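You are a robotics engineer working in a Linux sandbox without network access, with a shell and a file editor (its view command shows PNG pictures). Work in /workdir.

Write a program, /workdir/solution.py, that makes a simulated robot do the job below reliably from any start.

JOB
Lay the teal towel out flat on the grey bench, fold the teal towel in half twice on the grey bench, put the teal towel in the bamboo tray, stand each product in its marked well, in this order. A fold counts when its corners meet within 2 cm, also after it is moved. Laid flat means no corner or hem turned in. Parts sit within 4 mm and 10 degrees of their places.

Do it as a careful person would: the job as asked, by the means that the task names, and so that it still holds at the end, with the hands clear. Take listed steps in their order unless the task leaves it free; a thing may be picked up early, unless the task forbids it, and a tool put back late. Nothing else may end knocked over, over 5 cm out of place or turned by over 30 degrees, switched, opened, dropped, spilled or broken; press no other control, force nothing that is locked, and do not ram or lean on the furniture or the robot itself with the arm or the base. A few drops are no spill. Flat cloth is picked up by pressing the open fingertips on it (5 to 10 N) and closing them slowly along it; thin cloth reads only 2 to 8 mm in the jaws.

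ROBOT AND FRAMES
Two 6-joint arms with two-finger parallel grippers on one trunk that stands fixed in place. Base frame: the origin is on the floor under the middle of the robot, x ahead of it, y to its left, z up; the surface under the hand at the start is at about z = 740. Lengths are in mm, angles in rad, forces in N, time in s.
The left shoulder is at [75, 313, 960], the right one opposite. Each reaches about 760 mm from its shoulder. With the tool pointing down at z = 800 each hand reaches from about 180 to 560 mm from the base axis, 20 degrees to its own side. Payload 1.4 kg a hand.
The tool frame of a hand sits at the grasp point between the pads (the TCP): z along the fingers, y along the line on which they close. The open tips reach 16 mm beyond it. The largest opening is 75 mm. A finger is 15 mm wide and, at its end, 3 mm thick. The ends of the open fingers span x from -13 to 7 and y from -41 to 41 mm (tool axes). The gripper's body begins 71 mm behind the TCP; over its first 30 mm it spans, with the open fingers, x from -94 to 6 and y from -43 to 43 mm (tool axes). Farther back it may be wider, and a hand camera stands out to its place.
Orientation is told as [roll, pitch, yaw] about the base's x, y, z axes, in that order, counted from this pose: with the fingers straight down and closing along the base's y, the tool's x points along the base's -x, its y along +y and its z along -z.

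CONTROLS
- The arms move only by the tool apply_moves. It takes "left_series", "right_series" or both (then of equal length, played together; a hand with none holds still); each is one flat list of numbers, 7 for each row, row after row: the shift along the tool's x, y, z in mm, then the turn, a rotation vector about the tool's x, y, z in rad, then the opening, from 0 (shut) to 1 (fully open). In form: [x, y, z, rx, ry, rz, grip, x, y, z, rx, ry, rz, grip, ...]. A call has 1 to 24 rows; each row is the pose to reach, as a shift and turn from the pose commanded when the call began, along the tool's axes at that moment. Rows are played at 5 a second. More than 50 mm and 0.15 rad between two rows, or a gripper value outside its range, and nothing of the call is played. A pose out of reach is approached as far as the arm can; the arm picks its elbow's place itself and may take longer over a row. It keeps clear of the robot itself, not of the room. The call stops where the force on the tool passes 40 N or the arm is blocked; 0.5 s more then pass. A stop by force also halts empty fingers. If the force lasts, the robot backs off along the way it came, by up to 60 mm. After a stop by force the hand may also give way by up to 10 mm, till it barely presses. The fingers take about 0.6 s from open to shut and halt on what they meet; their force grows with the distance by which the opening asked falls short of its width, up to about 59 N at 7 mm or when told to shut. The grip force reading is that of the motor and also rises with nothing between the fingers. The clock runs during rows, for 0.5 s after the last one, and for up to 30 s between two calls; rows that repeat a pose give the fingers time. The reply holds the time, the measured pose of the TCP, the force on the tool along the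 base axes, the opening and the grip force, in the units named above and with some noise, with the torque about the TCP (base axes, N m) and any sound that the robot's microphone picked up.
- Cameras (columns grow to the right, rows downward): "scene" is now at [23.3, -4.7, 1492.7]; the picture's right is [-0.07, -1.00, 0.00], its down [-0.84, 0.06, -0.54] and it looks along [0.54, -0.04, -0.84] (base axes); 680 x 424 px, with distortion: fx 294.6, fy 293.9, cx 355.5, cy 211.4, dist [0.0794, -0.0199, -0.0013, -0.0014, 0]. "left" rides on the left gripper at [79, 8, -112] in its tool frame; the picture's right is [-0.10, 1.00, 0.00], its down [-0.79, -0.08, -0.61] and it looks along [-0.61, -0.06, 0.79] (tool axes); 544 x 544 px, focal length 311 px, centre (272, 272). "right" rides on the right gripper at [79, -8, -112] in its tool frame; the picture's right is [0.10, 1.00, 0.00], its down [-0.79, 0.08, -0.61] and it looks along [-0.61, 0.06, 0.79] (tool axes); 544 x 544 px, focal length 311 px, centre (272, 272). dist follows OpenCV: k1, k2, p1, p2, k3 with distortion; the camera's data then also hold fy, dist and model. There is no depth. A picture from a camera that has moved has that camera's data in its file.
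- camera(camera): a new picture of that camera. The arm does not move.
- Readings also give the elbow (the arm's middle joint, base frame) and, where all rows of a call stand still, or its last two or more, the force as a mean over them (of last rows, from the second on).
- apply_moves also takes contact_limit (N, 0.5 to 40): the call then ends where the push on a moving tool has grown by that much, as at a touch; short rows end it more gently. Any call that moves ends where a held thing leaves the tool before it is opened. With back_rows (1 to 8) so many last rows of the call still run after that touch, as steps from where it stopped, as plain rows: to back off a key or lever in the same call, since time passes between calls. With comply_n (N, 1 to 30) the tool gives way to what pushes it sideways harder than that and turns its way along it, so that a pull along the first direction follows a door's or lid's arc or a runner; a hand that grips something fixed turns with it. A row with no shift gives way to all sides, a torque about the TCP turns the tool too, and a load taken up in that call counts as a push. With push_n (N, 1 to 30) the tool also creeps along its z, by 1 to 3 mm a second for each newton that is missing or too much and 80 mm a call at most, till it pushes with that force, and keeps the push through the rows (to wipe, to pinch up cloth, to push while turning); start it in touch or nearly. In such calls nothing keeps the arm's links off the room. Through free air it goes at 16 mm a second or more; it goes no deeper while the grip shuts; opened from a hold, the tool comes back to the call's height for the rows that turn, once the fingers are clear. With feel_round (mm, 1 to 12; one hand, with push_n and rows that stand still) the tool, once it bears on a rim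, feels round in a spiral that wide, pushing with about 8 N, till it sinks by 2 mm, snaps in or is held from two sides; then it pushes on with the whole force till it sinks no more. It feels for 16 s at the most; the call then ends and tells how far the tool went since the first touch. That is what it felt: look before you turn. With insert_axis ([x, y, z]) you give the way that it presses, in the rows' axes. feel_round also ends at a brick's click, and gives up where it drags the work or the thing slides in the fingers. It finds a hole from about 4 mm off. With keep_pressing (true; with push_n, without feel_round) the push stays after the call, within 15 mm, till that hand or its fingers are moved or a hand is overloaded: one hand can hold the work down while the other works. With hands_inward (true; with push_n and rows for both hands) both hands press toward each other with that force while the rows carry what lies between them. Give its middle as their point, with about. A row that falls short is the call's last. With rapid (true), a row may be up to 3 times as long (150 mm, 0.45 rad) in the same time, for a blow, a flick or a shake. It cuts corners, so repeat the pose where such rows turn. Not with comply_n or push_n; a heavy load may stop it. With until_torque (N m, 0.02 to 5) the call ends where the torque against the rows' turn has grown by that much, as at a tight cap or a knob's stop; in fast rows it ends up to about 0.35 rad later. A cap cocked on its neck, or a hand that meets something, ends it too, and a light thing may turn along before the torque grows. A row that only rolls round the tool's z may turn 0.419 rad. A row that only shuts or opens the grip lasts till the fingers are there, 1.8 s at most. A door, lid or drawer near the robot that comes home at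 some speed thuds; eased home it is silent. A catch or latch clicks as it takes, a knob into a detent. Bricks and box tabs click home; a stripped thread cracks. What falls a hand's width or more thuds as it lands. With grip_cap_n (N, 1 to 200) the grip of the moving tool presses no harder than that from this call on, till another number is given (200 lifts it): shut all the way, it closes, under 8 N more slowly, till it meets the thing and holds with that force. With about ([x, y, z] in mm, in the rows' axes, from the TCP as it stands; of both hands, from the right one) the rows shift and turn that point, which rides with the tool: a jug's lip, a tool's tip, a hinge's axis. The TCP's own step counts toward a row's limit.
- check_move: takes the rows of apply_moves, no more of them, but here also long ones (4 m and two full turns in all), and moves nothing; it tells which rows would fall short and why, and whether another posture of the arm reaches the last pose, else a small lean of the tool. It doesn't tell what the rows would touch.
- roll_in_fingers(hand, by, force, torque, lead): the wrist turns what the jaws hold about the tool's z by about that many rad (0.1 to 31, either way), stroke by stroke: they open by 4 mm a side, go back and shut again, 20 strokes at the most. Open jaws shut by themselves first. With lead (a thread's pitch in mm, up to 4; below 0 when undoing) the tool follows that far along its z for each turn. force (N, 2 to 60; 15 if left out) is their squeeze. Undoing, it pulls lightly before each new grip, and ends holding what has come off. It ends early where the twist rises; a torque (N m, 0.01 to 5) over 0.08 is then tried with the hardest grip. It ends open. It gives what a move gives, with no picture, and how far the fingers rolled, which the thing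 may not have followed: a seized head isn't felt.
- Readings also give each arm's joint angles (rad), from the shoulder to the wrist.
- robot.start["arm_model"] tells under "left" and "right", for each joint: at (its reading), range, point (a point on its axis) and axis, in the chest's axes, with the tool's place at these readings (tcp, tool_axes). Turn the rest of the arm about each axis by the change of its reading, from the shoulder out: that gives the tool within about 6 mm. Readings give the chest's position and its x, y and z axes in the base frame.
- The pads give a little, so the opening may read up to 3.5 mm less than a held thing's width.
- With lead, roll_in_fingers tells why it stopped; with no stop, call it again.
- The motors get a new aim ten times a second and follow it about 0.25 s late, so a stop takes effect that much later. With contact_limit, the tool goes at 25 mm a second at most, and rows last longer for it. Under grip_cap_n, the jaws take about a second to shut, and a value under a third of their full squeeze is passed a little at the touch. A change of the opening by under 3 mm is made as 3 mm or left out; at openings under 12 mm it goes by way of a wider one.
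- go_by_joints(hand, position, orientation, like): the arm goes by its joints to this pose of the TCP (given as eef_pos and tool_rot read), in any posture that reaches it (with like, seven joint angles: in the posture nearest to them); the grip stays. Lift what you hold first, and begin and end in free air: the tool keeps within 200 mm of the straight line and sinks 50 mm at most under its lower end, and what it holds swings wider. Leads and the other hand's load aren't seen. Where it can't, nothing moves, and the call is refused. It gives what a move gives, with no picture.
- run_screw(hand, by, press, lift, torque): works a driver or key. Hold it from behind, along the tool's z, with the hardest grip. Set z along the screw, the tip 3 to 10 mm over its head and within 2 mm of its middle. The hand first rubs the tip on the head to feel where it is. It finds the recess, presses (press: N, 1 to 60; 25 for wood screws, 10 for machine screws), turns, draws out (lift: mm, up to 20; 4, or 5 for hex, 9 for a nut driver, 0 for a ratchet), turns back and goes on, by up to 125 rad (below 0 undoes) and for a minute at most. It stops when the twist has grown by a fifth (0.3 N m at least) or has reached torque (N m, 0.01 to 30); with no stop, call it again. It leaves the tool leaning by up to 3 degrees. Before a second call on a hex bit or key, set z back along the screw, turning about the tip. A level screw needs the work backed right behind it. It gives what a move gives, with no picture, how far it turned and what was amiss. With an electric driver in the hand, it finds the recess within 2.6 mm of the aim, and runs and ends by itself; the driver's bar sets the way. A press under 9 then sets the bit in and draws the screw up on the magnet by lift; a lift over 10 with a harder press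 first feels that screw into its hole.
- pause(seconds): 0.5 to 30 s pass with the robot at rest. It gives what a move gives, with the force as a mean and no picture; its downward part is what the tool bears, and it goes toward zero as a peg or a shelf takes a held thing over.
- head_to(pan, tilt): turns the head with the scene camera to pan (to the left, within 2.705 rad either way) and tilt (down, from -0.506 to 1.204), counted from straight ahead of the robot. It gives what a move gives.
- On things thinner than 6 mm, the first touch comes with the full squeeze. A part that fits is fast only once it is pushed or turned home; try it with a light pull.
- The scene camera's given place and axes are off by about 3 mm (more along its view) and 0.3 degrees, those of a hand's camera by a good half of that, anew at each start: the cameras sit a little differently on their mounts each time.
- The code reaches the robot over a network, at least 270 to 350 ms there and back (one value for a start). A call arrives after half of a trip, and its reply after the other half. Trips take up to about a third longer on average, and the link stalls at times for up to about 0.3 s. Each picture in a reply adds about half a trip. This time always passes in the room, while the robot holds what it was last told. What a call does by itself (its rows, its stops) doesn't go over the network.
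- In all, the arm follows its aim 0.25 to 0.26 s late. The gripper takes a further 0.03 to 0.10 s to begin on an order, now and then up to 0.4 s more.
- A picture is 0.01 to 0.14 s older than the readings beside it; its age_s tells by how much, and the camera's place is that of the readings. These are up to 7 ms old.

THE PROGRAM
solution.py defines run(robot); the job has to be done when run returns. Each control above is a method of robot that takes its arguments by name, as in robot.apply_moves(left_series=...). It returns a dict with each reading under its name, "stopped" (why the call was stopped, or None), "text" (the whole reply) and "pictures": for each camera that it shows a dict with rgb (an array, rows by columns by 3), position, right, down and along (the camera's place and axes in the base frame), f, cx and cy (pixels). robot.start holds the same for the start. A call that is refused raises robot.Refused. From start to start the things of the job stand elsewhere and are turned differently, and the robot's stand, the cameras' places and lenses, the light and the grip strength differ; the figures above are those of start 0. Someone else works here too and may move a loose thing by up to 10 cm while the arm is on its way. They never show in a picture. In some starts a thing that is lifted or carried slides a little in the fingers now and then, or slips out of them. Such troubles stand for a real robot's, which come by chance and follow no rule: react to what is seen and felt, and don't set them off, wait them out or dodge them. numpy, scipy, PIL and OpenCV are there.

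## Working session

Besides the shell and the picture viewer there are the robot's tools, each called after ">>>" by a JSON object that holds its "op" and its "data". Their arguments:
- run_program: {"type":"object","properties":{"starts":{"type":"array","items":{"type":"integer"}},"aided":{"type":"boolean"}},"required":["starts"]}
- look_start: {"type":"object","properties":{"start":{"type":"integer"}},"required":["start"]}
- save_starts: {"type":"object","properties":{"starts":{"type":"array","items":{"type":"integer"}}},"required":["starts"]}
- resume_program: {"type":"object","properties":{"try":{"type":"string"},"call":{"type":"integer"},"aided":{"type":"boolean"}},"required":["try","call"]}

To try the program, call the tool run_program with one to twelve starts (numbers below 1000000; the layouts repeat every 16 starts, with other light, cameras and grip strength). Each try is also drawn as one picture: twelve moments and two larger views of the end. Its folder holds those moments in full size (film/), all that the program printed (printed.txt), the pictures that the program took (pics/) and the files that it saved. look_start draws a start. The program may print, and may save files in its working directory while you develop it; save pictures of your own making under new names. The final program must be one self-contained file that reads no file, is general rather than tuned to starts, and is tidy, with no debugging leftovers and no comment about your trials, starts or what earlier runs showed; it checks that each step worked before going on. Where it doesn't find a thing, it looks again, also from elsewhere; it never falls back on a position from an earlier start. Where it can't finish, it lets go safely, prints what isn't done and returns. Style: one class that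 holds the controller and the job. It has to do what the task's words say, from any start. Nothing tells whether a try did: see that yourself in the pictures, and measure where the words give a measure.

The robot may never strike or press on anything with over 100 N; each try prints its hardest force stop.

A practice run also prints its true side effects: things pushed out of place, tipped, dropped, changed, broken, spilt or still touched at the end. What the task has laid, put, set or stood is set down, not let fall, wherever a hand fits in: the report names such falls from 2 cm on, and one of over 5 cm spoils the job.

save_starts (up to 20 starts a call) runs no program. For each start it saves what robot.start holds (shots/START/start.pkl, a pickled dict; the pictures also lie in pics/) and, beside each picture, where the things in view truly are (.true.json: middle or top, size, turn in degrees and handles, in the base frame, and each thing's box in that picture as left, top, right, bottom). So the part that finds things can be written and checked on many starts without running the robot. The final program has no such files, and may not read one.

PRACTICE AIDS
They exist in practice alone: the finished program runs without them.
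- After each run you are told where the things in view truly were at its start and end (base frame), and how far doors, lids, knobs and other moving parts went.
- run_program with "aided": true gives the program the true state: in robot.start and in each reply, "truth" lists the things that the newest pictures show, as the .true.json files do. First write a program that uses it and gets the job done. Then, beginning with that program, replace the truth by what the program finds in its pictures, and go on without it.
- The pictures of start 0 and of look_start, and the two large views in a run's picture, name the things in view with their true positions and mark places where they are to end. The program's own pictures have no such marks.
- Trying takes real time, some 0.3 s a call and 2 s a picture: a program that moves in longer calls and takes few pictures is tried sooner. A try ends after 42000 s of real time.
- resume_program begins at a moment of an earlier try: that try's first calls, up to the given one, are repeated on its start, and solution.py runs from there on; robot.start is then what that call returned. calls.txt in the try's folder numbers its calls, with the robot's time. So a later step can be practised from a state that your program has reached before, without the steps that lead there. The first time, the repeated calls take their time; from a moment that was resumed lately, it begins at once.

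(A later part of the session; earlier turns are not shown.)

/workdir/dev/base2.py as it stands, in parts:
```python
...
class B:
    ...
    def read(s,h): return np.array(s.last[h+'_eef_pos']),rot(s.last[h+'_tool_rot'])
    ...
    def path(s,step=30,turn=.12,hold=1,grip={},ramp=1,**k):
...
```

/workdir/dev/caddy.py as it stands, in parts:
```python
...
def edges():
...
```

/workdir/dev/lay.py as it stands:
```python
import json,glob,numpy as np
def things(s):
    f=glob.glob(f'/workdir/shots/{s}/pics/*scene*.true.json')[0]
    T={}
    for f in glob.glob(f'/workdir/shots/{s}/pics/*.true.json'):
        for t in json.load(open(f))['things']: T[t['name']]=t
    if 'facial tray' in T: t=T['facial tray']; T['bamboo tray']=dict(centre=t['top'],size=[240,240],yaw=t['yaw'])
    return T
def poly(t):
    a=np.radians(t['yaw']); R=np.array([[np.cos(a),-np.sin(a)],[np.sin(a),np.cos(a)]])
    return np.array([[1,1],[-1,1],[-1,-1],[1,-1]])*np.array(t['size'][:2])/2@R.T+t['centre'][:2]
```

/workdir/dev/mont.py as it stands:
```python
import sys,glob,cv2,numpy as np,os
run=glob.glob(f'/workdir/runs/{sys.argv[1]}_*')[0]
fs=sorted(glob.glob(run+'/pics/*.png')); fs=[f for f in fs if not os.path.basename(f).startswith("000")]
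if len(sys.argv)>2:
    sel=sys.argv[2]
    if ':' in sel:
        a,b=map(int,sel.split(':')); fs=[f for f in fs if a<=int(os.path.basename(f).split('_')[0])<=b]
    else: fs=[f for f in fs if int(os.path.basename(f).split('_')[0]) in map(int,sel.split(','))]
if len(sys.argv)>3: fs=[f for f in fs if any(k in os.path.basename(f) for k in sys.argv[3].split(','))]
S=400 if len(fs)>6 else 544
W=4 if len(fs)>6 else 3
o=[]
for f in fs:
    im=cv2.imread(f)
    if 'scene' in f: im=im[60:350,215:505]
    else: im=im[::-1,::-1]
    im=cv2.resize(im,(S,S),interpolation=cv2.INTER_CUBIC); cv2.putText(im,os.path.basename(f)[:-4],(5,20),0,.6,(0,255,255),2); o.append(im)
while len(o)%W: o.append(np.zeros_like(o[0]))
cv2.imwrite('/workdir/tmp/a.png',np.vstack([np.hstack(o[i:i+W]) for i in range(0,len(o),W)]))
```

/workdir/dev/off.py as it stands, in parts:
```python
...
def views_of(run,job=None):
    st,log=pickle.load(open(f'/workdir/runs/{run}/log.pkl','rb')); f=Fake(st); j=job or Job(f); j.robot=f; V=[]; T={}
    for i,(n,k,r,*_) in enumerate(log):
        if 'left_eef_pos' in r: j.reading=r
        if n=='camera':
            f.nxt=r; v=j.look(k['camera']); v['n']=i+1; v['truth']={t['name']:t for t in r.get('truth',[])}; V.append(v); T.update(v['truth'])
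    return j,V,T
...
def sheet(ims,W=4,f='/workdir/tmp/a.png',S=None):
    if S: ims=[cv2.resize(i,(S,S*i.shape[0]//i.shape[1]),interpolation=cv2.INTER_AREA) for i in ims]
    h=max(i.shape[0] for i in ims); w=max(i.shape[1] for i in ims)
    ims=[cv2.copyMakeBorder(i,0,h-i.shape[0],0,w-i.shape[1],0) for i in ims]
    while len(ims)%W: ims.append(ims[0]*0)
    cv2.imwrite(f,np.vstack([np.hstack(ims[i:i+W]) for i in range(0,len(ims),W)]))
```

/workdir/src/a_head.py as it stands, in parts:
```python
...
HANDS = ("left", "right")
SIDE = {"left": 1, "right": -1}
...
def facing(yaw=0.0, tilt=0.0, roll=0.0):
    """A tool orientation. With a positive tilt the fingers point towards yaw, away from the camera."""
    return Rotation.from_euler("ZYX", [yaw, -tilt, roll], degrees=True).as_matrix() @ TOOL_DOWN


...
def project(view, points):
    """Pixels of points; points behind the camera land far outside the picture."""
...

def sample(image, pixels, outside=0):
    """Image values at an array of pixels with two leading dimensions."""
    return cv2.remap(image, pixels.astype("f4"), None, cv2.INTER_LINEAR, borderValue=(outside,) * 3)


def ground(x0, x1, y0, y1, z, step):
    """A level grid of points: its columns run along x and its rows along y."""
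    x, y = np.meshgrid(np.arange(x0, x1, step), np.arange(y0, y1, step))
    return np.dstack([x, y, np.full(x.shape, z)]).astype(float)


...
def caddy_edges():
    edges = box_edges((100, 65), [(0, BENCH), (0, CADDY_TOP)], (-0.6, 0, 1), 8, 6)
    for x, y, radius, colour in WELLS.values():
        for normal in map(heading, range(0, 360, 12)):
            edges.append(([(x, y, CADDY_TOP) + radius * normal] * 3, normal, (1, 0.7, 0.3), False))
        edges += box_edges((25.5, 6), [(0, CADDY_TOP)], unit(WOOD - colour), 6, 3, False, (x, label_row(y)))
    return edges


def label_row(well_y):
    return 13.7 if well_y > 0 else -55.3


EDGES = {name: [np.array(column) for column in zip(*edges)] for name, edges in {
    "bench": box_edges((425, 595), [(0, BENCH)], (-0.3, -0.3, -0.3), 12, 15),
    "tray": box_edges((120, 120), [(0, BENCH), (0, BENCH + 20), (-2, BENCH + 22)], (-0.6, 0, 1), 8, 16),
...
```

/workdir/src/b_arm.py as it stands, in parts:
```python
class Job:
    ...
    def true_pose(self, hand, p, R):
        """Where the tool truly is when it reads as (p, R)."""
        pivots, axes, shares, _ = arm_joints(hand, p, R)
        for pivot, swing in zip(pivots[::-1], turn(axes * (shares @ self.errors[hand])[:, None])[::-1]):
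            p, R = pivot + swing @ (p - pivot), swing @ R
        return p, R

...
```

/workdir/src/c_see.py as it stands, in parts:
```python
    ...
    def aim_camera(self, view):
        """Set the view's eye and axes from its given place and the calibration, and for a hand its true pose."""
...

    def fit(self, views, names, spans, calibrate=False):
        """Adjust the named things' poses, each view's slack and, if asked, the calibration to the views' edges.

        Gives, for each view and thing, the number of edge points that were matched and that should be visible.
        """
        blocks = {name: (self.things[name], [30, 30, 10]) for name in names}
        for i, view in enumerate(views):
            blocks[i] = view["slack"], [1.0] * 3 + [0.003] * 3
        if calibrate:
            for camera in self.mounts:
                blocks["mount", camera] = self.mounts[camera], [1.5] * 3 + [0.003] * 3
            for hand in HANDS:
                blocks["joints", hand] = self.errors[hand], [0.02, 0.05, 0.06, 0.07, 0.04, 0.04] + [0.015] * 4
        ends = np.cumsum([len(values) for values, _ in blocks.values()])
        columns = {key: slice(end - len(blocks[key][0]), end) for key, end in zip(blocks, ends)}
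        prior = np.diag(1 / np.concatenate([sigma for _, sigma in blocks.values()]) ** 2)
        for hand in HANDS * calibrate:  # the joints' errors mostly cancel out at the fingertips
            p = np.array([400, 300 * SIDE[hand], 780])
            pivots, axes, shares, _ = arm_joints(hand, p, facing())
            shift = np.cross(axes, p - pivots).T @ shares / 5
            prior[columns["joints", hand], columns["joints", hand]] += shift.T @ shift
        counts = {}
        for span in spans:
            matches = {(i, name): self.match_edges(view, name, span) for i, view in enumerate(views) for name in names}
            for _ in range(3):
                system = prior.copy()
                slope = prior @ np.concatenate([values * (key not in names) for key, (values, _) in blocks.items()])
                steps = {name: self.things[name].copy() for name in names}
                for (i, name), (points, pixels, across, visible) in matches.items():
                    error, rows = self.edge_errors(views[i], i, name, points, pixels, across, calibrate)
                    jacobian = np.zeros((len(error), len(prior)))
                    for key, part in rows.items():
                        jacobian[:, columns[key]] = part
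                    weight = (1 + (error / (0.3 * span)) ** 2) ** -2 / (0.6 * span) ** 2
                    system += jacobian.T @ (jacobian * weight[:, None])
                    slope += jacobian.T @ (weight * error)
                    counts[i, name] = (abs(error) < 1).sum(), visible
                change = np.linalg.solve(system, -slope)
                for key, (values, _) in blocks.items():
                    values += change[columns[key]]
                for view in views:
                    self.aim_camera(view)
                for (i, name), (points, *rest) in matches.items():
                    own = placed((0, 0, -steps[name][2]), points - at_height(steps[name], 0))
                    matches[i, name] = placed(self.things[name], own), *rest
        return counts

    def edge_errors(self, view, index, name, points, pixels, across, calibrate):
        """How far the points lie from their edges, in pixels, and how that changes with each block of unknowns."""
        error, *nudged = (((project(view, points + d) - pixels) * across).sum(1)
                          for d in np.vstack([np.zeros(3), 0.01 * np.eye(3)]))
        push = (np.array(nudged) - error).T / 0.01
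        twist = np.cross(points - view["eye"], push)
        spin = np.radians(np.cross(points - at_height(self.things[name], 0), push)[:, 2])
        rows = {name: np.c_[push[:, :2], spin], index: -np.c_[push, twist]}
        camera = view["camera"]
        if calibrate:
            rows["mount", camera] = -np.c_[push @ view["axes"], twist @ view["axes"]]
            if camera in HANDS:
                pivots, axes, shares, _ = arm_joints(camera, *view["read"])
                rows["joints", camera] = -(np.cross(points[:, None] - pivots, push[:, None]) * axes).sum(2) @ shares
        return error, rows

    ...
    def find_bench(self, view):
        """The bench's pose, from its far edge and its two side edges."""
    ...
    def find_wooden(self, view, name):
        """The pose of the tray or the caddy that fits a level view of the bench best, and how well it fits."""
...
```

```bash
cd /workdir; python3 - <<'E'
a=open('src/a_head.py').read()
a=a.replace('38.8','38.3').replace('-23.7','-23.9').replace('13.7 if well_y > 0 else -55.3','13.8 if well_y > 0 else -54.9').replace('(25.5, 6)','(25.2, 5.8)').replace('(425, 595)','(425, 596)')
for r in('17.0','15.0','13.0','22.0','19.0'): a=a.replace(', %s, ('%r,', %s2, ('%r[:-1])
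a=a.replace('10.5, (','10.7, (')
a=a.replace('''def sample(image''','''def locate(view, pixels, z):
    """The points at height z that show at these pixels."""
    aim = (np.asarray(pixels, float) - view["centre"]) / view["focal"]
    ray = aim.copy()
    for _ in range(8):
        points = view["eye"] + 100 * np.concatenate([ray, np.ones_like(ray[..., :1])], -1) @ view["axes"].T
        ray += aim - (project(view, points) - view["centre"]) / view["focal"]
    rays = points - view["eye"]
    return view["eye"] + rays * ((z - view["eye"][2]) / np.minimum(rays[..., 2], -1e-6))[..., None]


def sample(image''')
open('src/a_head.py','w').write(a)
c=open('src/c_see.py').read()
c=c.replace('''    def edge_errors(''','''    def lock_on(self, view, names):
        """A first guess at an arm's errors: of several tries, the one whose edges fit its picture best."""
        hand, best = view["camera"], (-1, None)
        for pitch in np.radians([0, -3, 3]):
            for side in np.radians([0, -2.5, 2.5]):
                self.errors[hand][:] = np.r_[-0.45 * side, 0.7 * pitch, -0.9 * pitch, 1.2 * pitch, side, np.zeros(5)]
                self.mounts[hand][:] = view["slack"][:] = 0
                self.aim_camera(view)
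                share = self.fit([view], names, (24, 14, 8, 5, 3), [hand], still=True)[0]
                if share > best[0]:
                    best = share, self.errors[hand].copy()
        self.errors[hand][:] = best[1]
        self.mounts[hand][:] = view["slack"][:] = 0
        self.aim_camera(view)
        return best[0]

    def edge_errors(''')
c=c.replace('''def fit(self, views, names, spans, calibrate=False):
        """Adjust the named things' poses, each view's slack and, if asked, the calibration to the views' edges.

        Gives, for each view and thing, the number of edge points that were matched and that should be visible.
        """
        blocks = {name: (self.things[name], [30, 30, 10]) for name in names}
        for i, view in enumerate(views):
            blocks[i] = view["slack"], [1.0] * 3 + [0.003] * 3
        if calibrate:
            for camera in self.mounts:
                blocks["mount", camera] = self.mounts[camera], [1.5] * 3 + [0.003] * 3
            for hand in HANDS:
                blocks["joints", hand] = self.errors[hand], [0.02, 0.05, 0.06, 0.07, 0.04, 0.04] + [0.015] * 4
''','''def fit(self, views, names, spans, calibrate=(), still=False, slack=1.0):
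        """Fit the named things' edges to the views, by moving the things (unless they are still), each view's
        camera within its slack, and the cameras to calibrate. Gives each view's share of edges that match."""
        hands = [hand for hand in HANDS if hand in calibrate]
        blocks = {name: (self.things[name], np.array([30, 30, 10]) * (1e-5 if still else 1)) for name in names}
        for i, view in enumerate(views):
            blocks[i] = view["slack"], slack * np.repeat([1, 0.003], 3)
        for camera in calibrate:
            blocks["mount", camera] = self.mounts[camera], np.repeat([1.2, 0.002] if camera in HANDS else [2, 0.003], 3)
        for hand in hands:
            blocks["joints", hand] = self.errors[hand], [0.02, 0.05, 0.06, 0.07, 0.04, 0.04] + [0.015] * 4
''')
c=c.replace("for hand in HANDS * calibrate:","for hand in hands:").replace("        if calibrate:\n            rows","        if camera in calibrate:\n            rows")
c=c.replace("        counts = {}\n","        counts = np.zeros((len(views), len(names), 2))\n").replace("counts[i, name] = ","counts[i, names.index(name)] = ")
c=c.replace("        return counts\n","        return counts[..., 0].sum(1) / np.maximum(counts[..., 1].sum(1), 40)\n")
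open('src/c_see.py','w').write(c)
E
cat > tmp/t8.py <<'E'
exec(open('dev/off.py').read())
def setup(s):
    j,V,T=views_of(f'018_start{s}'); V=V[:-1]
    tr={'bench':[*T['grey bench']['top'][:2],0],'tray':[*T['bamboo tray']['centre'][:2],T['bamboo tray']['yaw']%90],'caddy':[*T['facial caddy']['centre'][:2],T['facial caddy']['yaw']%360]}
    return j,V[0],{h:[v for v in V if v['camera']==h] for h in HANDS},tr
N=['bench','tray','caddy']; C=HANDS+('scene',)
for s in sys.argv[1:]:
    J,S0,V,tr=setup(s); J.things={n:np.array(v,float) for n,v in tr.items()}
    for h in HANDS: J.lock_on(V[h][1],N)
    A=[S0]+V['left'][1:]+V['right'][1:]
    for v in A: J.aim_camera(v)
    J.fit(A,N,(14,8,5,3,2,2),C,still=True)
    for sel in({'left':[1,3,4,7,8],'right':[1,3,6,7,8]},{'left':[1,4,7],'right':[1,3,7]}):
        j,S,V,_=setup(s); t=time.time(); j.things['bench']=j.find_bench(S)
        for n in('tray','caddy'): j.things[n],sc=j.find_wooden(S,n)
        j.fit([S],N,(4,4,2))
        lk=[j.lock_on(V[h][1],N) for h in HANDS]
        A=[S]+[V[h][i] for h in HANDS for i in sel[h]]
        for v in A: j.aim_camera(v)
        c=j.fit(A,N,(14,8,5,3,2,2),C)
        print(s,np.array(lk),[(j.things[n]-tr[n]).round(1) for n in N],c,round(time.time()-t,1))
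        for h in HANDS:
            o=[]
            for p,R in(((280,100,743),facing(-45)),((360,100,743),facing(-90)),((500,100,743),facing(-90,10)),((400,-60,743),facing(-90,20))):
                p=np.array(p,float)*[1,SIDE[h],1]-[0,40,0]; R=R if h=='left' else np.diag([1,-1,1])@R@np.diag([1,-1,1])
                seen=locate(S,project(S0,p),743); a,A_=j.true_pose(h,seen,R); b,B=J.true_pose(h,seen,R)
                o.append(np.r_[seen-(a-b)-p,np.degrees(Rotation.from_matrix(B@A_.T).as_rotvec())].round(1))
            print('   ',h,*o)
E
python3 tmp/t8.py 0 3 7 10 11 13 2>&1 | sed 's/array//g; s/np.int64//g; s/  */ /g'
```

```text
0 [0.98 0.72] [([ 0.9, -1.9, 0.1]), ([ 5. , -1.9, -0.4]), ([ 0.7, -2.3, -0. ])] [0.95 0.98 0.97 0.96 0.97 0.83 0.99 1. 0.95 0.94 0.78] 3.1
 left [ 0.3 -1.8 0.6 0.2 0.4 -0.3] [ 0. -1.5 -0. 0.2 0.5 -0.3] [-0.8 -0.1 -1.9 0.3 0.8 -0.2] [-0.1 -1. -2. 0.4 0.5 -0.4]
 right [-1.6 -1.2 0.7 0.2 -0.3 1. ] [-1.6 0.1 1.1 0.2 -0.3 1. ] [-1.1 1.7 1.9 0. -0.2 0.9] [-3.6 1.3 1.9 0.2 -0.4 1.1]
0 [0.98 0.72] [([ 1.8, -1.2, 0.1]), ([ 3. , -0.9, -0.4]), ([-0. , -2.1, -0.1])] [0.96 0.98 0.96 0.97 0.99 1. 0.95] 2.9
 left [ 0.8 -3.1 0.3 -0. 0.1 -0.3] [ 0.7 -2.9 0.2 -0. 0.1 -0.3] [ 0.7 -1.6 -0.2 -0. 0.1 -0.2] [ 0. -2.3 -0.2 0. 0.1 -0.3]
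 right [-0.5 1.6 -0. 0.3 -0.7 1. ] [-0.6 2.9 0.7 0.2 -0.6 0.9] [-0.1 4.3 2.1 0. -0.6 0.8] [-3.3 4.3 2. 0.4 -0.7 1. ]
3 [0.99 0.82] [([-4.2, -3.3, 0.1]), ([-4.1, -2.2, 0.6]), ([-7.3, -3.1, 0.3])] [0.96 0.99 0.94 0.95 0.99 0.18 1. 1. 0.99 0.97 0.28] 3.2
 left [-0. 2.1 -2.3 0.1 0.8 0.8] [ 0.8 2.2 -2.4 -0.1 0.6 0.7] [ 2.1 1.4 -0.3 -0.6 -0.1 0.3] [ 8.3 1.7 -0.2 -0.6 -0.1 0.7]
 right [-3.4 2.1 -0.4 -0. -0.4 -0.3] [-3.7 2.3 -0. -0. -0.4 -0.3] [-4.1 3. 0.8 -0.1 -0.3 -0.3] [-6.7 3.1 0.6 0.1 -0.1 -0.3]
3 [0.99 0.82] [([-2.7, -2.2, 0. ]), ([-3. , -1.8, 0.5]), ([-5.9, -2.6, 0.3])] [0.96 0.99 0.95 0.99 0.97 1. 1. ] 3.1
 left [ 0.2 2.7 -1. 0.1 0.7 0.8] [ 0.7 3. -0.9 -0.1 0.6 0.7] [ 1.2 2.2 1.1 -0.4 -0. 0.3] [ 7.5 3. 1.1 -0.4 -0.1 0.7]
 right [-2.3 1.5 -0.5 -0. -0.3 -0.3] [-2.5 1.7 -0.2 -0. -0.3 -0.3] [-2.8 2.1 0.4 -0.1 -0.2 -0.3] [-4.8 2.2 0.2 0.1 -0.1 -0.3]
7 [0.98 0.8 ] [([ 0. , -6. , -0.1]), ([ 3.1, -4.3, 0.1]), ([ 0. , -6.2, 0.2])] [0.96 0.97 0.96 0.9 0.99 0.48 1. 0.88 0.99 0.92 0.72] 3.4
 left [ 3.4 -6.8 1.9 -0.6 0.2 -0.5] [ 3. -5.6 1.5 -0.5 0.3 -0.4] [ 1.4 -1.8 0.5 -0.4 0.4 -0.3] [ 1.3 -3.3 0.8 -0.2 0.3 -0.6]
 right [-0.5 -3.9 2.5 0.8 -0.4 0.1] [-0.9 -3.9 3.2 0.7 -0.3 0.1] [-1.3 -3.6 5.1 0.5 -0.2 0.1] [-1.3 -4.2 5.1 0.7 -0.2 0.2]
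7 [0.98 0.8 ] [([ 0.5, -4.7, -0.2]), ([ 3.2, -2.6, 0. ]), ([ 0.6, -5.4, 0.1])] [0.95 0.98 0.9 0.99 1. 0.93 0.92] 3.0
 left [ 7.1 -3.2 1.6 -0.6 0. 0.4] [ 5.9 -1.1 1.1 -0.4 0.1 0.4] [ 2.4 2.4 -0.7 -0.1 0.4 0.2] [ 6.2 2.8 -0.5 0. 0.3 0.3]
 right [ 0.9 -3.4 1.5 0.8 -0.4 0.2] [ 0.8 -3.5 2.2 0.8 -0.4 0.2] [ 1. -3.5 4.4 0.6 -0.5 0.2] [ 1.5 -3.3 4.4 0.9 -0.5 0.3]
10 [0.93 0.99] [([-0.5, -1.3, 0.1]), ([ 0.6, 0.3, -0.1]), ([-3.6, -0.8, 0.2])] [0.96 0.93 0.96 0.96 0.97 0.47 1. 0.88 1. 0.99 0.27] 3.3
 left [-2.2 0.2 -1.8 0.4 0.7 -0.1] [-1.4 -0.3 -2. 0.2 0.6 -0.1] [ 0.5 -0.5 -0.8 -0.2 0.2 -0.1] [ 1.9 -1.5 -0.9 -0.2 0.1 -0.1]
 right [ 2. -5.5 0.2 0.2 0. -0.9] [ 1.9 -6.5 0.3 0.2 -0. -0.9] [ 1.5 -7.1 1.1 0.2 -0.1 -0.6] [ 5.1 -7.9 1. 0.2 -0.1 -1. ]
10 [0.93 0.99] [([-0.9, -0.8, 0. ]), ([-0.3, 1.2, -0.2]), ([-3.3, -0.6, 0. ])] [0.95 0.93 0.96 0.97 1. 0.88 0.99] 3.0
 left [-1.8 1.7 -1.7 0.5 0.6 0.2] [-1.2 1.4 -1.8 0.4 0.5 0.2] [-0.2 0.5 -0.9 0. 0.2 0.1] [ 2.3 0.4 -1.2 0. 0.1 0.2]
 right [ 1.1 -2.2 -0.7 0.2 0.1 -0.1] [ 1.2 -2.5 -0.7 0.2 0. -0.1] [ 1.4 -3.1 0.1 0.3 -0.2 -0. ] [ 2.7 -3. -0. 0.3 -0.2 -0.1]
11 [0.94 0.92] [([-1.9, 2.1, 0. ]), ([2.4, 2.4, 0.1]), ([-2.1, 2.1, 0.4])] [0.95 0.93 0.93 1. 0.97 0.86 0.99 0.82 1. 0.87 0.92] 3.4
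 left [ 0.7 -2.5 -0.8 0. 0.3 -0.4] [ 0.2 -1.8 -1.6 0.1 0.4 -0.4] [-1.6 0.5 -3.7 0.1 0.6 -0.4] [-1.2 -0.3 -3.7 0.2 0.4 -0.5]
 right [ 1.2 0.9 -0.2 0.2 0. 0.1] [ 0.8 0.7 -0.4 0.1 0.1 0.1] [-0.3 -0.1 -0.8 0.1 0.2 0.1] [-0.1 0.2 -0.6 0.1 0.1 0.2]
11 [0.94 0.92] [([-2.1, 2.3, -0. ]), ([1.1, 2.8, 0.1]), ([-2.8, 2.1, 0.4])] [0.95 0.94 1. 0.99 0.99 0.82 0.87] 3.0
 left [ 0.4 -4. -2.1 -0.2 0.1 -0.6] [ 0.4 -3.7 -2.7 -0.2 0.1 -0.6] [ 0.2 -1.6 -3.7 -0.2 -0.1 -0.5] [-1.5 -2.8 -3.5 -0.2 0. -0.6]
 right [ 2. 1.6 -0.6 0.3 -0.1 0.1] [ 1.8 1.4 -0.6 0.2 -0.1 0.1] [ 1.1 0.1 -0.4 0.2 -0.2 0.1] [ 1.5 1. -0.3 0.2 -0.2 0.1]
13 [0.96 0.63] [([-5.7, -0.1, 0.1]), ([-1.2, 1. , 0.2]), ([-5.8, -0.2, 0.1])] [0.93 0.96 0.97 0.98 0.99 0.33 0.89 0.96 0.99 0.98 1. ] 3.6
 left [-1. 1.5 -2.5 0.2 0.4 0.4] [-0.3 1.3 -2.5 0.1 0.3 0.3] [ 0.8 1. -0.8 -0.2 -0.1 0.2] [ 3.6 0.2 -0.9 -0.3 -0.2 0.3]
 right [-1.3 -1.1 0.1 0.2 -0. -0.2] [-1.4 -1.5 0.1 0.2 -0. -0.2] [-2. -2.4 0.2 0.2 -0.1 -0.2] [-1.1 -2.1 0.3 0.1 -0.1 -0.2]
13 [0.96 0.63] [([-5.7, -0.6, 0.1]), ([-1.3, 0.5, 0.2]), ([-5.7, -0.6, 0.1])] [0.93 0.96 0.99 0.99 0.89 0.96 0.98] 3.2
 left [-0.5 1.4 -2.1 0.2 0.3 0.4] [ 0. 1.4 -2. 0.1 0.3 0.3] [ 0.9 1.2 -0.2 -0.2 -0.1 0.1] [ 4. 0.5 -0.3 -0.3 -0.2 0.4]
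 right [-1.4 -0.9 -0.4 0.1 -0.1 -0.2] [-1.5 -1.1 -0.4 0.1 -0.1 -0.2] [-1.8 -1.5 -0.3 0.1 -0.1 -0.2] [-1.4 -1.4 -0.2 0.1 -0.1 -0.2]
```

```bash
cd /workdir; cat > tmp/t13.py <<'E'
exec(open('dev/off.py').read())
ims=[]
for s in(0,3,7,10,11,13):
    j,V,T=views_of(f'018_start{s}'); j.errors,j.mounts,j.things=None,None,None
    v=V[0]; c=np.array(T['teal towel']['centre']); g=ground(c[0]-170,c[0]+170,c[1]-170,c[1]+170,743,.8)
    r=sample(v['rgb'],project(v,g)); L=r**2
    t=(L[...,1]-L[...,0])/(L[...,1]+L[...,0]+.01)
    print(s,np.median(r[t>.4],0),np.percentile(t[t>.3],[5,50,95]),np.percentile(t[t<.3],[5,50,95]))
    im=(r[...,::-1]*190).clip(0,255).astype('u1')
    for q in T['teal towel']['own_corners']: cv2.circle(im,(int((q[0]-g[0,0,0])/.8),int((q[1]-g[0,0,1])/.8)),3,(0,0,255),-1)
    ims.append(np.rot90(im.transpose(1,0,2),2).copy())
    if s in(0,3): ims.append(np.rot90(cv2.cvtColor((t*200+30).clip(0,255).astype('u1'),8).transpose(1,0,2),2).copy())
sheet(ims,4,S=400)
E
python3 tmp/t13.py; python3 - <<'E'
import sys; sys.path.insert(0,'/workdir/dev')
from lay import *
for s in range(16):
    T=things(s); print(s,T['teal towel']['own_corners'],T['teal towel']['top_z'])
E
```

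```text
0 [0.36 0.78 0.78] [0.37 0.62 0.71] [0.03 0.06 0.1 ]
3 [0.35 0.78 0.78] [0.38 0.63 0.72] [0.04 0.07 0.12]
7 [0.36 0.78 0.78] [0.37 0.62 0.71] [-0.13  0.06  0.12]
10 [0.35 0.76 0.76] [0.37 0.62 0.7 ] [0.01 0.05 0.1 ]
11 [0.33 0.74 0.76] [0.38 0.65 0.73] [-0.11  0.08  0.12]
13 [0.36 0.79 0.79] [0.37 0.61 0.7 ] [0.02 0.08 0.13]
0 [[280.0, -23.0, 743.0], [403.0, -98.0, 743.0], [526.0, -28.0, 743.0], [370.0, 110.0, 743.0]] 801.0
1 [[280.0, -23.0, 743.0], [403.0, -98.0, 743.0], [526.0, -28.0, 743.0], [370.0, 110.0, 743.0]] 801.0
2 [[280.0, -23.0, 743.0], [403.0, -98.0, 743.0], [526.0, -28.0, 743.0], [370.0, 110.0, 743.0]] 801.0
3 [[280.0, -23.0, 743.0], [403.0, -98.0, 743.0], [526.0, -28.0, 743.0], [370.0, 110.0, 743.0]] 801.0
4 [[280.0, -23.0, 743.0], [403.0, -98.0, 743.0], [526.0, -28.0, 743.0], [370.0, 110.0, 743.0]] 801.0
5 [[280.0, -23.0, 743.0], [403.0, -98.0, 743.0], [526.0, -28.0, 743.0], [370.0, 110.0, 743.0]] 801.0
6 [[280.0, -23.0, 743.0], [403.0, -98.0, 743.0], [526.0, -28.0, 743.0], [370.0, 110.0, 743.0]] 801.0
7 [[280.0, -23.0, 743.0], [403.0, -98.0, 743.0], [526.0, -28.0, 743.0], [370.0, 110.0, 743.0]] 801.0
8 [[280.0, -23.0, 743.0], [403.0, -98.0, 743.0], [526.0, -28.0, 743.0], [370.0, 110.0, 743.0]] 801.0
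9 [[280.0, -73.0, 743.0], [403.0, -148.0, 743.0], [526.0, -78.0, 743.0], [370.0, 60.0, 743.0]] 801.0
10 [[280.0, -23.0, 743.0], [403.0, -98.0, 743.0], [526.0, -28.0, 743.0], [370.0, 110.0, 743.0]] 801.0
11 [[280.0, -23.0, 743.0], [403.0, -98.0, 743.0], [526.0, -28.0, 743.0], [370.0, 110.0, 743.0]] 801.0
12 [[280.0, -73.0, 743.0], [403.0, -148.0, 743.0], [526.0, -78.0, 743.0], [370.0, 60.0, 743.0]] 801.0
13 [[280.0, 77.0, 743.0], [403.0, 2.0, 743.0], [526.0, 72.0, 743.0], [370.0, 210.0, 743.0]] 801.0
14 [[280.0, -23.0, 743.0], [403.0, -98.0, 743.0], [526.0, -28.0, 743.0], [370.0, 110.0, 743.0]] 801.0
15 [[280.0, -23.0, 743.0], [403.0, -98.0, 743.0], [526.0, -28.0, 743.0], [370.0, 110.0, 743.0]] 801.0
```

View /workdir/tmp/a.png

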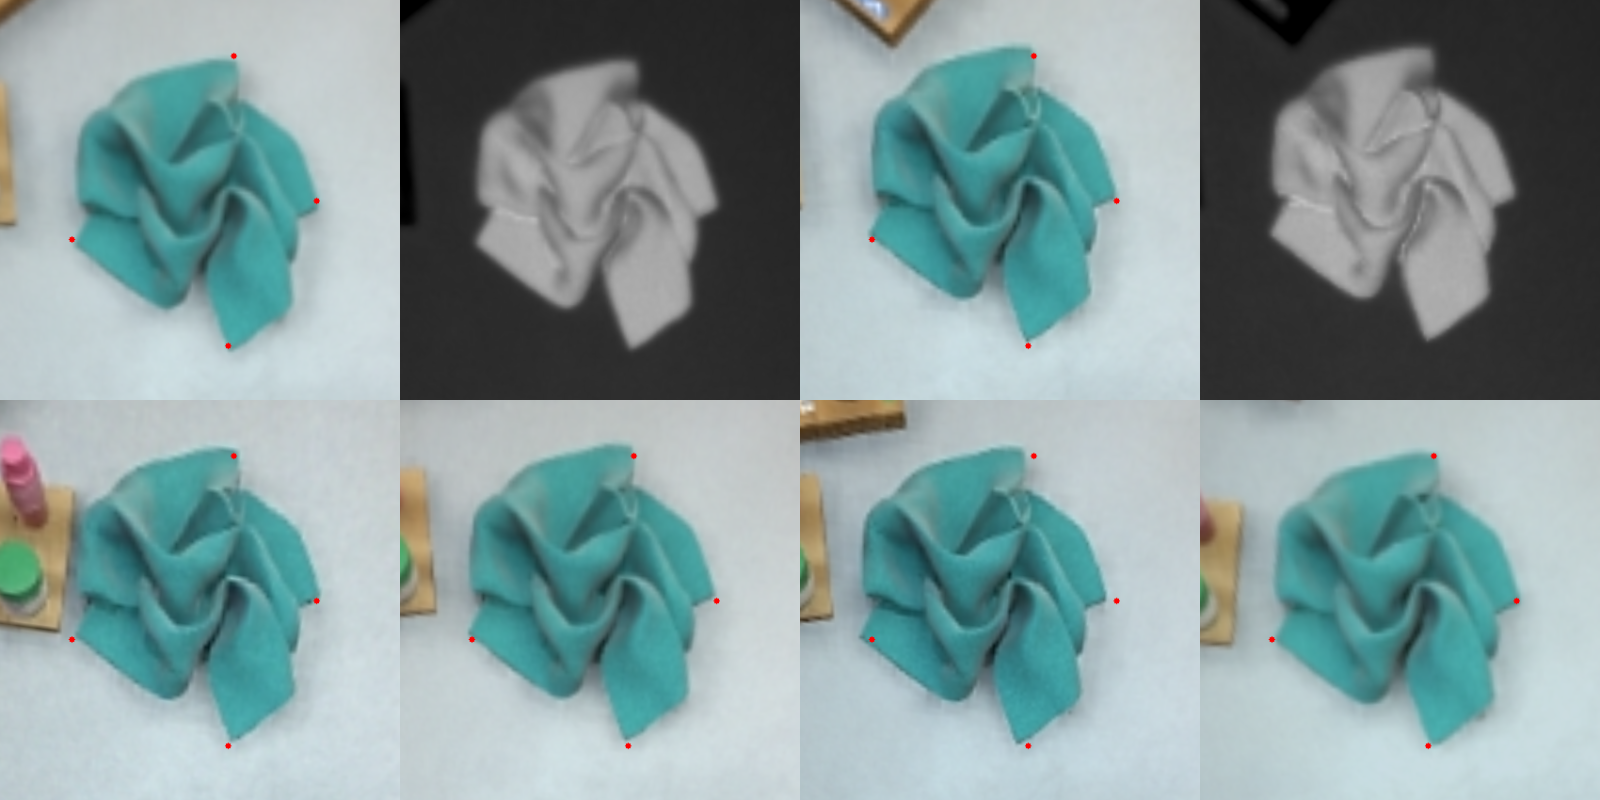

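```bash
cd /workdir; cat dev/e1.py; sed -n '/^def run/,$p' runs/010_start0/solution.py; cat runs/010_start0/out.txt | cut -c1-170; python3 dev/mont.py 010
```

```text
def run(robot):
    b=B(robot); b.cam('scene'); c=b.towel; SG={'left':1,'right':-1}
    far={'left':c[2],'right':c[1]}; near={'left':c[3],'right':c[0]}
    if V=='P2': yaw=-90; ins=np.array([-32,-14,0]); sh=np.array([-25,0,0]); rest=np.array([30,-14,0])
    if V=='P1': yaw=0; ins=np.array([-14,-32,0]); sh=np.array([0,-25,0]); rest=np.array([14,-50,0])
    if V=='D': yaw=45; ins=np.array([-29,-29,0]); sh=np.array([0,0,0]); rest=np.array([29,-29,0])
    m=lambda h,v:v*[1,SG[h],1]
    R={h:ori(0,8)@R0.T@ori(yaw*SG[h]) if V!='P2' else ori(yaw*SG[h],0) for h in H}
    b.move(**{h:b.at(far[h]+m(h,ins),R[h],880) for h in H})
    b.pinch(**{h:(far[h]+m(h,ins),R[h],m(h,sh)) for h in H})
    P={h:b.pose(h)[0]+16*R[h][:,2] for h in H}; Q={h:near[h]+m(h,rest) for h in H}
    arc=lambda h,f:b.at(P[h]+(Q[h]-P[h])*(1-np.cos(np.pi*f))/2,R[h],745+100*np.sin(np.pi*f)+12*f)
    b.path(step=15,hold=0,**{h:[arc(h,f) for f in np.linspace(.1,.6,6)] for h in H})
    b.cam('left','right')
    b.path(step=15,**{h:[arc(h,f) for f in np.linspace(.7,1,4)] for h in H})
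    b.cam('left','right')
    b.move(grip={h:.4 for h in H},hold=0)
    b.cam('left','right')
    b.move(**{h:b.rel(h,[0,0,80]) for h in H})
    b.cam('left')
    b.park(); b.save()
def run(robot):
    b=B(robot)
    b.move(left=([300,330,930],ori()),right=([301,-60,850],ori(-20,5)))
    b.cam('scene'); c=b.towel[0]
    b.pinch(right=(c+25*u(-20),ori(-20,5)))
    b.path(right=[([301,-33,820],None),([300,-150,860],ori(30,5)),([300,-215,810],ori(60,25))])
    b.cam('scene'); c=b.towel[3]
    b.move(left=([300,100,850],ori(-41,10)))
    for k,(d,g) in enumerate([(30,40),(38,50),(25,34),(45,60)]):
        b.cam('left'); c=b.towel[3]
        a=ang(unit((b.towel[0]-c)[:2]))+45
        r=b.pinch(gap=g,left=(c+d*u(a),ori(a,10)))
        b.move(left=b.rel('left',[0,0,50])); b.cam('left')
        if b.last['left_finger_gap']>1: break
    b.path(left=[([330,45,900],ori(-30,20)),([450,65,1040],ori(-45,35)),([520,80,1060],ori(-45,40))],right=[([330,-205,900],ori(40,20)),([450,-185,1040],ori(45,35)),([520,-170,1060],ori(45,40))])
    b.cam('scene','left')
    b.path(step=20,left=[([420,80,900],ori(-45,25)),([300,80,790],ori(-45,10)),([255,80,765],ori(-45,0))],right=[([420,-170,900],ori(45,25)),([300,-170,790],ori(45,10)),([255,-170,765],ori(45,0))])
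    b.cam('scene','left','right')
    b.move(grip={h:.4 for h in H},hold=0)
    b.move(left=b.rel('left',[0,0,100]),right=b.rel('right',[0,0,100]))
    b.move(left=([250,400,950],ori()),right=([250,-400,950],ori()))
    b.cam('scene'); b.save()
1 2.3 left at [299.6 330.6 932.4] err [-0.4  0.6  2.4] [ 0.  -0.2  0. ] F [1.5, 1.6, 2.4] gap 74.9
1 2.3 right at [301.6 -58.5 851.9] err [0.6 1.5 1.9] [0.1 0.4 0.4] F [-0.5, 0.2, 0.9] gap 74.9
2 towel [[280, -23, 743], [403, -98, 743], [526, -28, 743], [370, 110, 743]] 801.0 0.35
3 4.3 right at [300.2 -31.9 816.7] err [-1.9 -0.8  0.7] [0.3 0.4 0.3] F [-1.2, -2.1, 0.4] gap 39.9
4 5.9 right at [301.7 -30.  774. ] err [-0.5  1.   2. ] [0.6 0.1 0.2] F [0.7, 0.3, 0.3] gap 39.9
5 7.8 right at [301.7 -29.2 761.2] err [-1.   2.9 16.2] [0.6 0.1 0.3] F [-1.4, -2.4, 12.3] gap 39.9
6 towel [[280, -23, 743], [403, -98, 743], [526, -28, 743], [370, 110, 743]] 801.0 0.35
7 12.8 right at [304.6 -26.1 761.1] err [ 2.   6.  16.2] [ 1.2 -0.3  0.3] F [-1.1, -1.2, 8.8] gap 3.8
8 17.3 right at [ 298.2 -215.1  809.3] err [-1.8 -0.1 -0.7] [-0.2  0.8 -0.7] F [1.9, 1.2, -0.7] gap 3.8
9 towel [[287, -223, 802], [401, -109, 743], [537, -12, 743], [272, 63, 743]] 824.0 0.52
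10 20.7 left at [299.4 100.6 849.9] err [-0.6  0.6 -0.1] [-0.2  0.5  0.2] F [-0.1, 0.0, 0.4] gap 74.9
11 towel [[287, -223, 802], [401, -109, 743], [537, -12, 743], [272, 63, 743]] 824.0 0.52
12 22.9 left at [291.3  47.8 815.6] err [-0.9  3.  -0.1] [0.1 0.4 0.1] F [-1.6, 1.2, 0.0] gap 39.9
13 24.4 left at [293.1  45.2 772.6] err [0.9 0.4 0.9] [-0.3  0.2  0.1] F [0.3, 0.8, 2.2] gap 39.9
14 26.2 left at [293.2  44.3 760.4] err [ 1.9 -0.  15.7] [-0.2  0.2  0.1] F [-1.4, 2.7, 11.2] gap 39.9
15 towel [[287, -223, 802], [401, -109, 743], [537, -12, 743], [272, 63, 745]] 824.0 0.52
16 31.6 left at [295.1  41.6 760.7] err [ 3.8 -2.7 15.9] [-0.5 -0.4  0. ] F [-1.4, 1.6, 11.1] gap 0.0
     >> stopped in row 3 (left hand): the held thing left the tool; the commanded pose is now the measured one ['stopped in row 3 (left hand): the held thing left the too
17 33.4 left at [291.4  45.9 790.4] err [ 0.1  1.6 -4.4] [0.4 0.4 0.1] F [0.3, -0.3, 0.6] gap 0.0
18 towel [[287, -223, 802], [400, -109, 743], [538, -1, 743], [258, 61, 743]] 824.0 0.53
19 towel [[287, -223, 802], [400, -109, 743], [538, -1, 743], [258, 61, 743]] 824.0 0.53
20 35.9 left at [284.1  39.6 814. ] err [-1.2  0.8 -1.8] [ 0.   0.3 -0.3] F [3.0, -3.9, -2.7] gap 50.0
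21 37.3 left at [284.6  38.7 774.7] err [-0.7 -0.   2.9] [-0.2  0.2 -0.2] F [-0.5, 0.2, 0.7] gap 50.0
22 39.2 left at [286.2  37.2 760.3] err [ 0.2 -1.6 15.5] [-0.3  0.  -0.1] F [-0.9, 1.5, 10.4] gap 50.0
23 towel [[286, -223, 802], [400, -109, 743], [538, -1, 743], [258, 61, 745]] 824.0 0.52
24 48.0 left at [288.5  34.7 760.3] err [ 2.5 -4.1 15.6] [-0.7 -0.3 -0.2] F [-1.5, 0.4, 10.2] gap 4.2
25 49.4 left at [285.3  40.1 792.8] err [-0.6  1.3 -1.9] [-0.2  0.2 -0.2] F [3.4, -4.9, -3.1] gap 4.2
26 towel [[287, -223, 802], [400, -109, 743], [532, 29, 743], [257, 50, 796]] 824.0 0.52
27 54.0 left at [ 519.   79. 1061.] err [-1. -1.  1.] [0.3 0.1 0.6] F [3.1, -1.7, 3.2] gap 4.2
27 54.0 right at [ 519.6 -172.4 1054.6] err [-0.4 -2.4 -5.4] [-0.3  1.2 -0.6] F [-2.3, -0.6, -0.2] gap 3.5
29 towel [[507, -177, 1043], [546, -215, 815], [562, 89, 772], [491, 91, 1050]] 1075.0 0.17
30 60.5 left at [256.8  78.4 766.1] err [ 1.8 -1.6  1.1] [-0.8 -0.5  0.2] F [-2.1, 1.6, 0.7] gap 4.2
30 60.5 right at [ 256.  -168.2  765.7] err [1.  1.8 0.7] [ 0.6  0.1 -0.5] F [0.9, 0.5, 1.1] gap 3.5
33 towel [[241, -176, 760], [510, -215, 743], [525, 100, 743], [232, 89, 773]] 773.0 0.88
34 63.5 left at [256.3  78.8 766.4] err [ 1.3 -1.2  1.4] [-0.5 -0.6  0.2] F [-1.0, 1.8, -0.1] gap 30.1
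34 63.5 right at [ 253.5 -169.   764.7] err [-1.5  1.  -0.3] [ 0.2  0.5 -0.8] F [1.0, -0.5, 0.3] gap 29.7
35 65.4 left at [252.5  81.6 863.2] err [-2.5  1.6 -1.8] [0.3 0.2 0.1] F [-1.6, 0.2, -1.2] gap 30.1
35 65.4 right at [ 251.9 -170.2  861.3] err [-3.1 -0.2 -3.7] [ 0.1  0.8 -0.7] F [1.4, -0.1, -2.0] gap 29.7
36 68.8 left at [251.9 401.2 951. ] err [1.9 1.2 1. ] [ 0.4 -0.2 -0.1] F [0.2, -0.6, 0.1] gap 30.1
36 68.8 right at [ 249.  -399.1  950. ] err [-1.   0.9 -0. ] [-0.1  0.6 -1. ] F [-2.6, 2.6, 0.0] gap 29.7
37 towel [[233, -188, 750], [510, -215, 743], [527, 100, 743], [223, 113, 745]] 768.0 0.93
```

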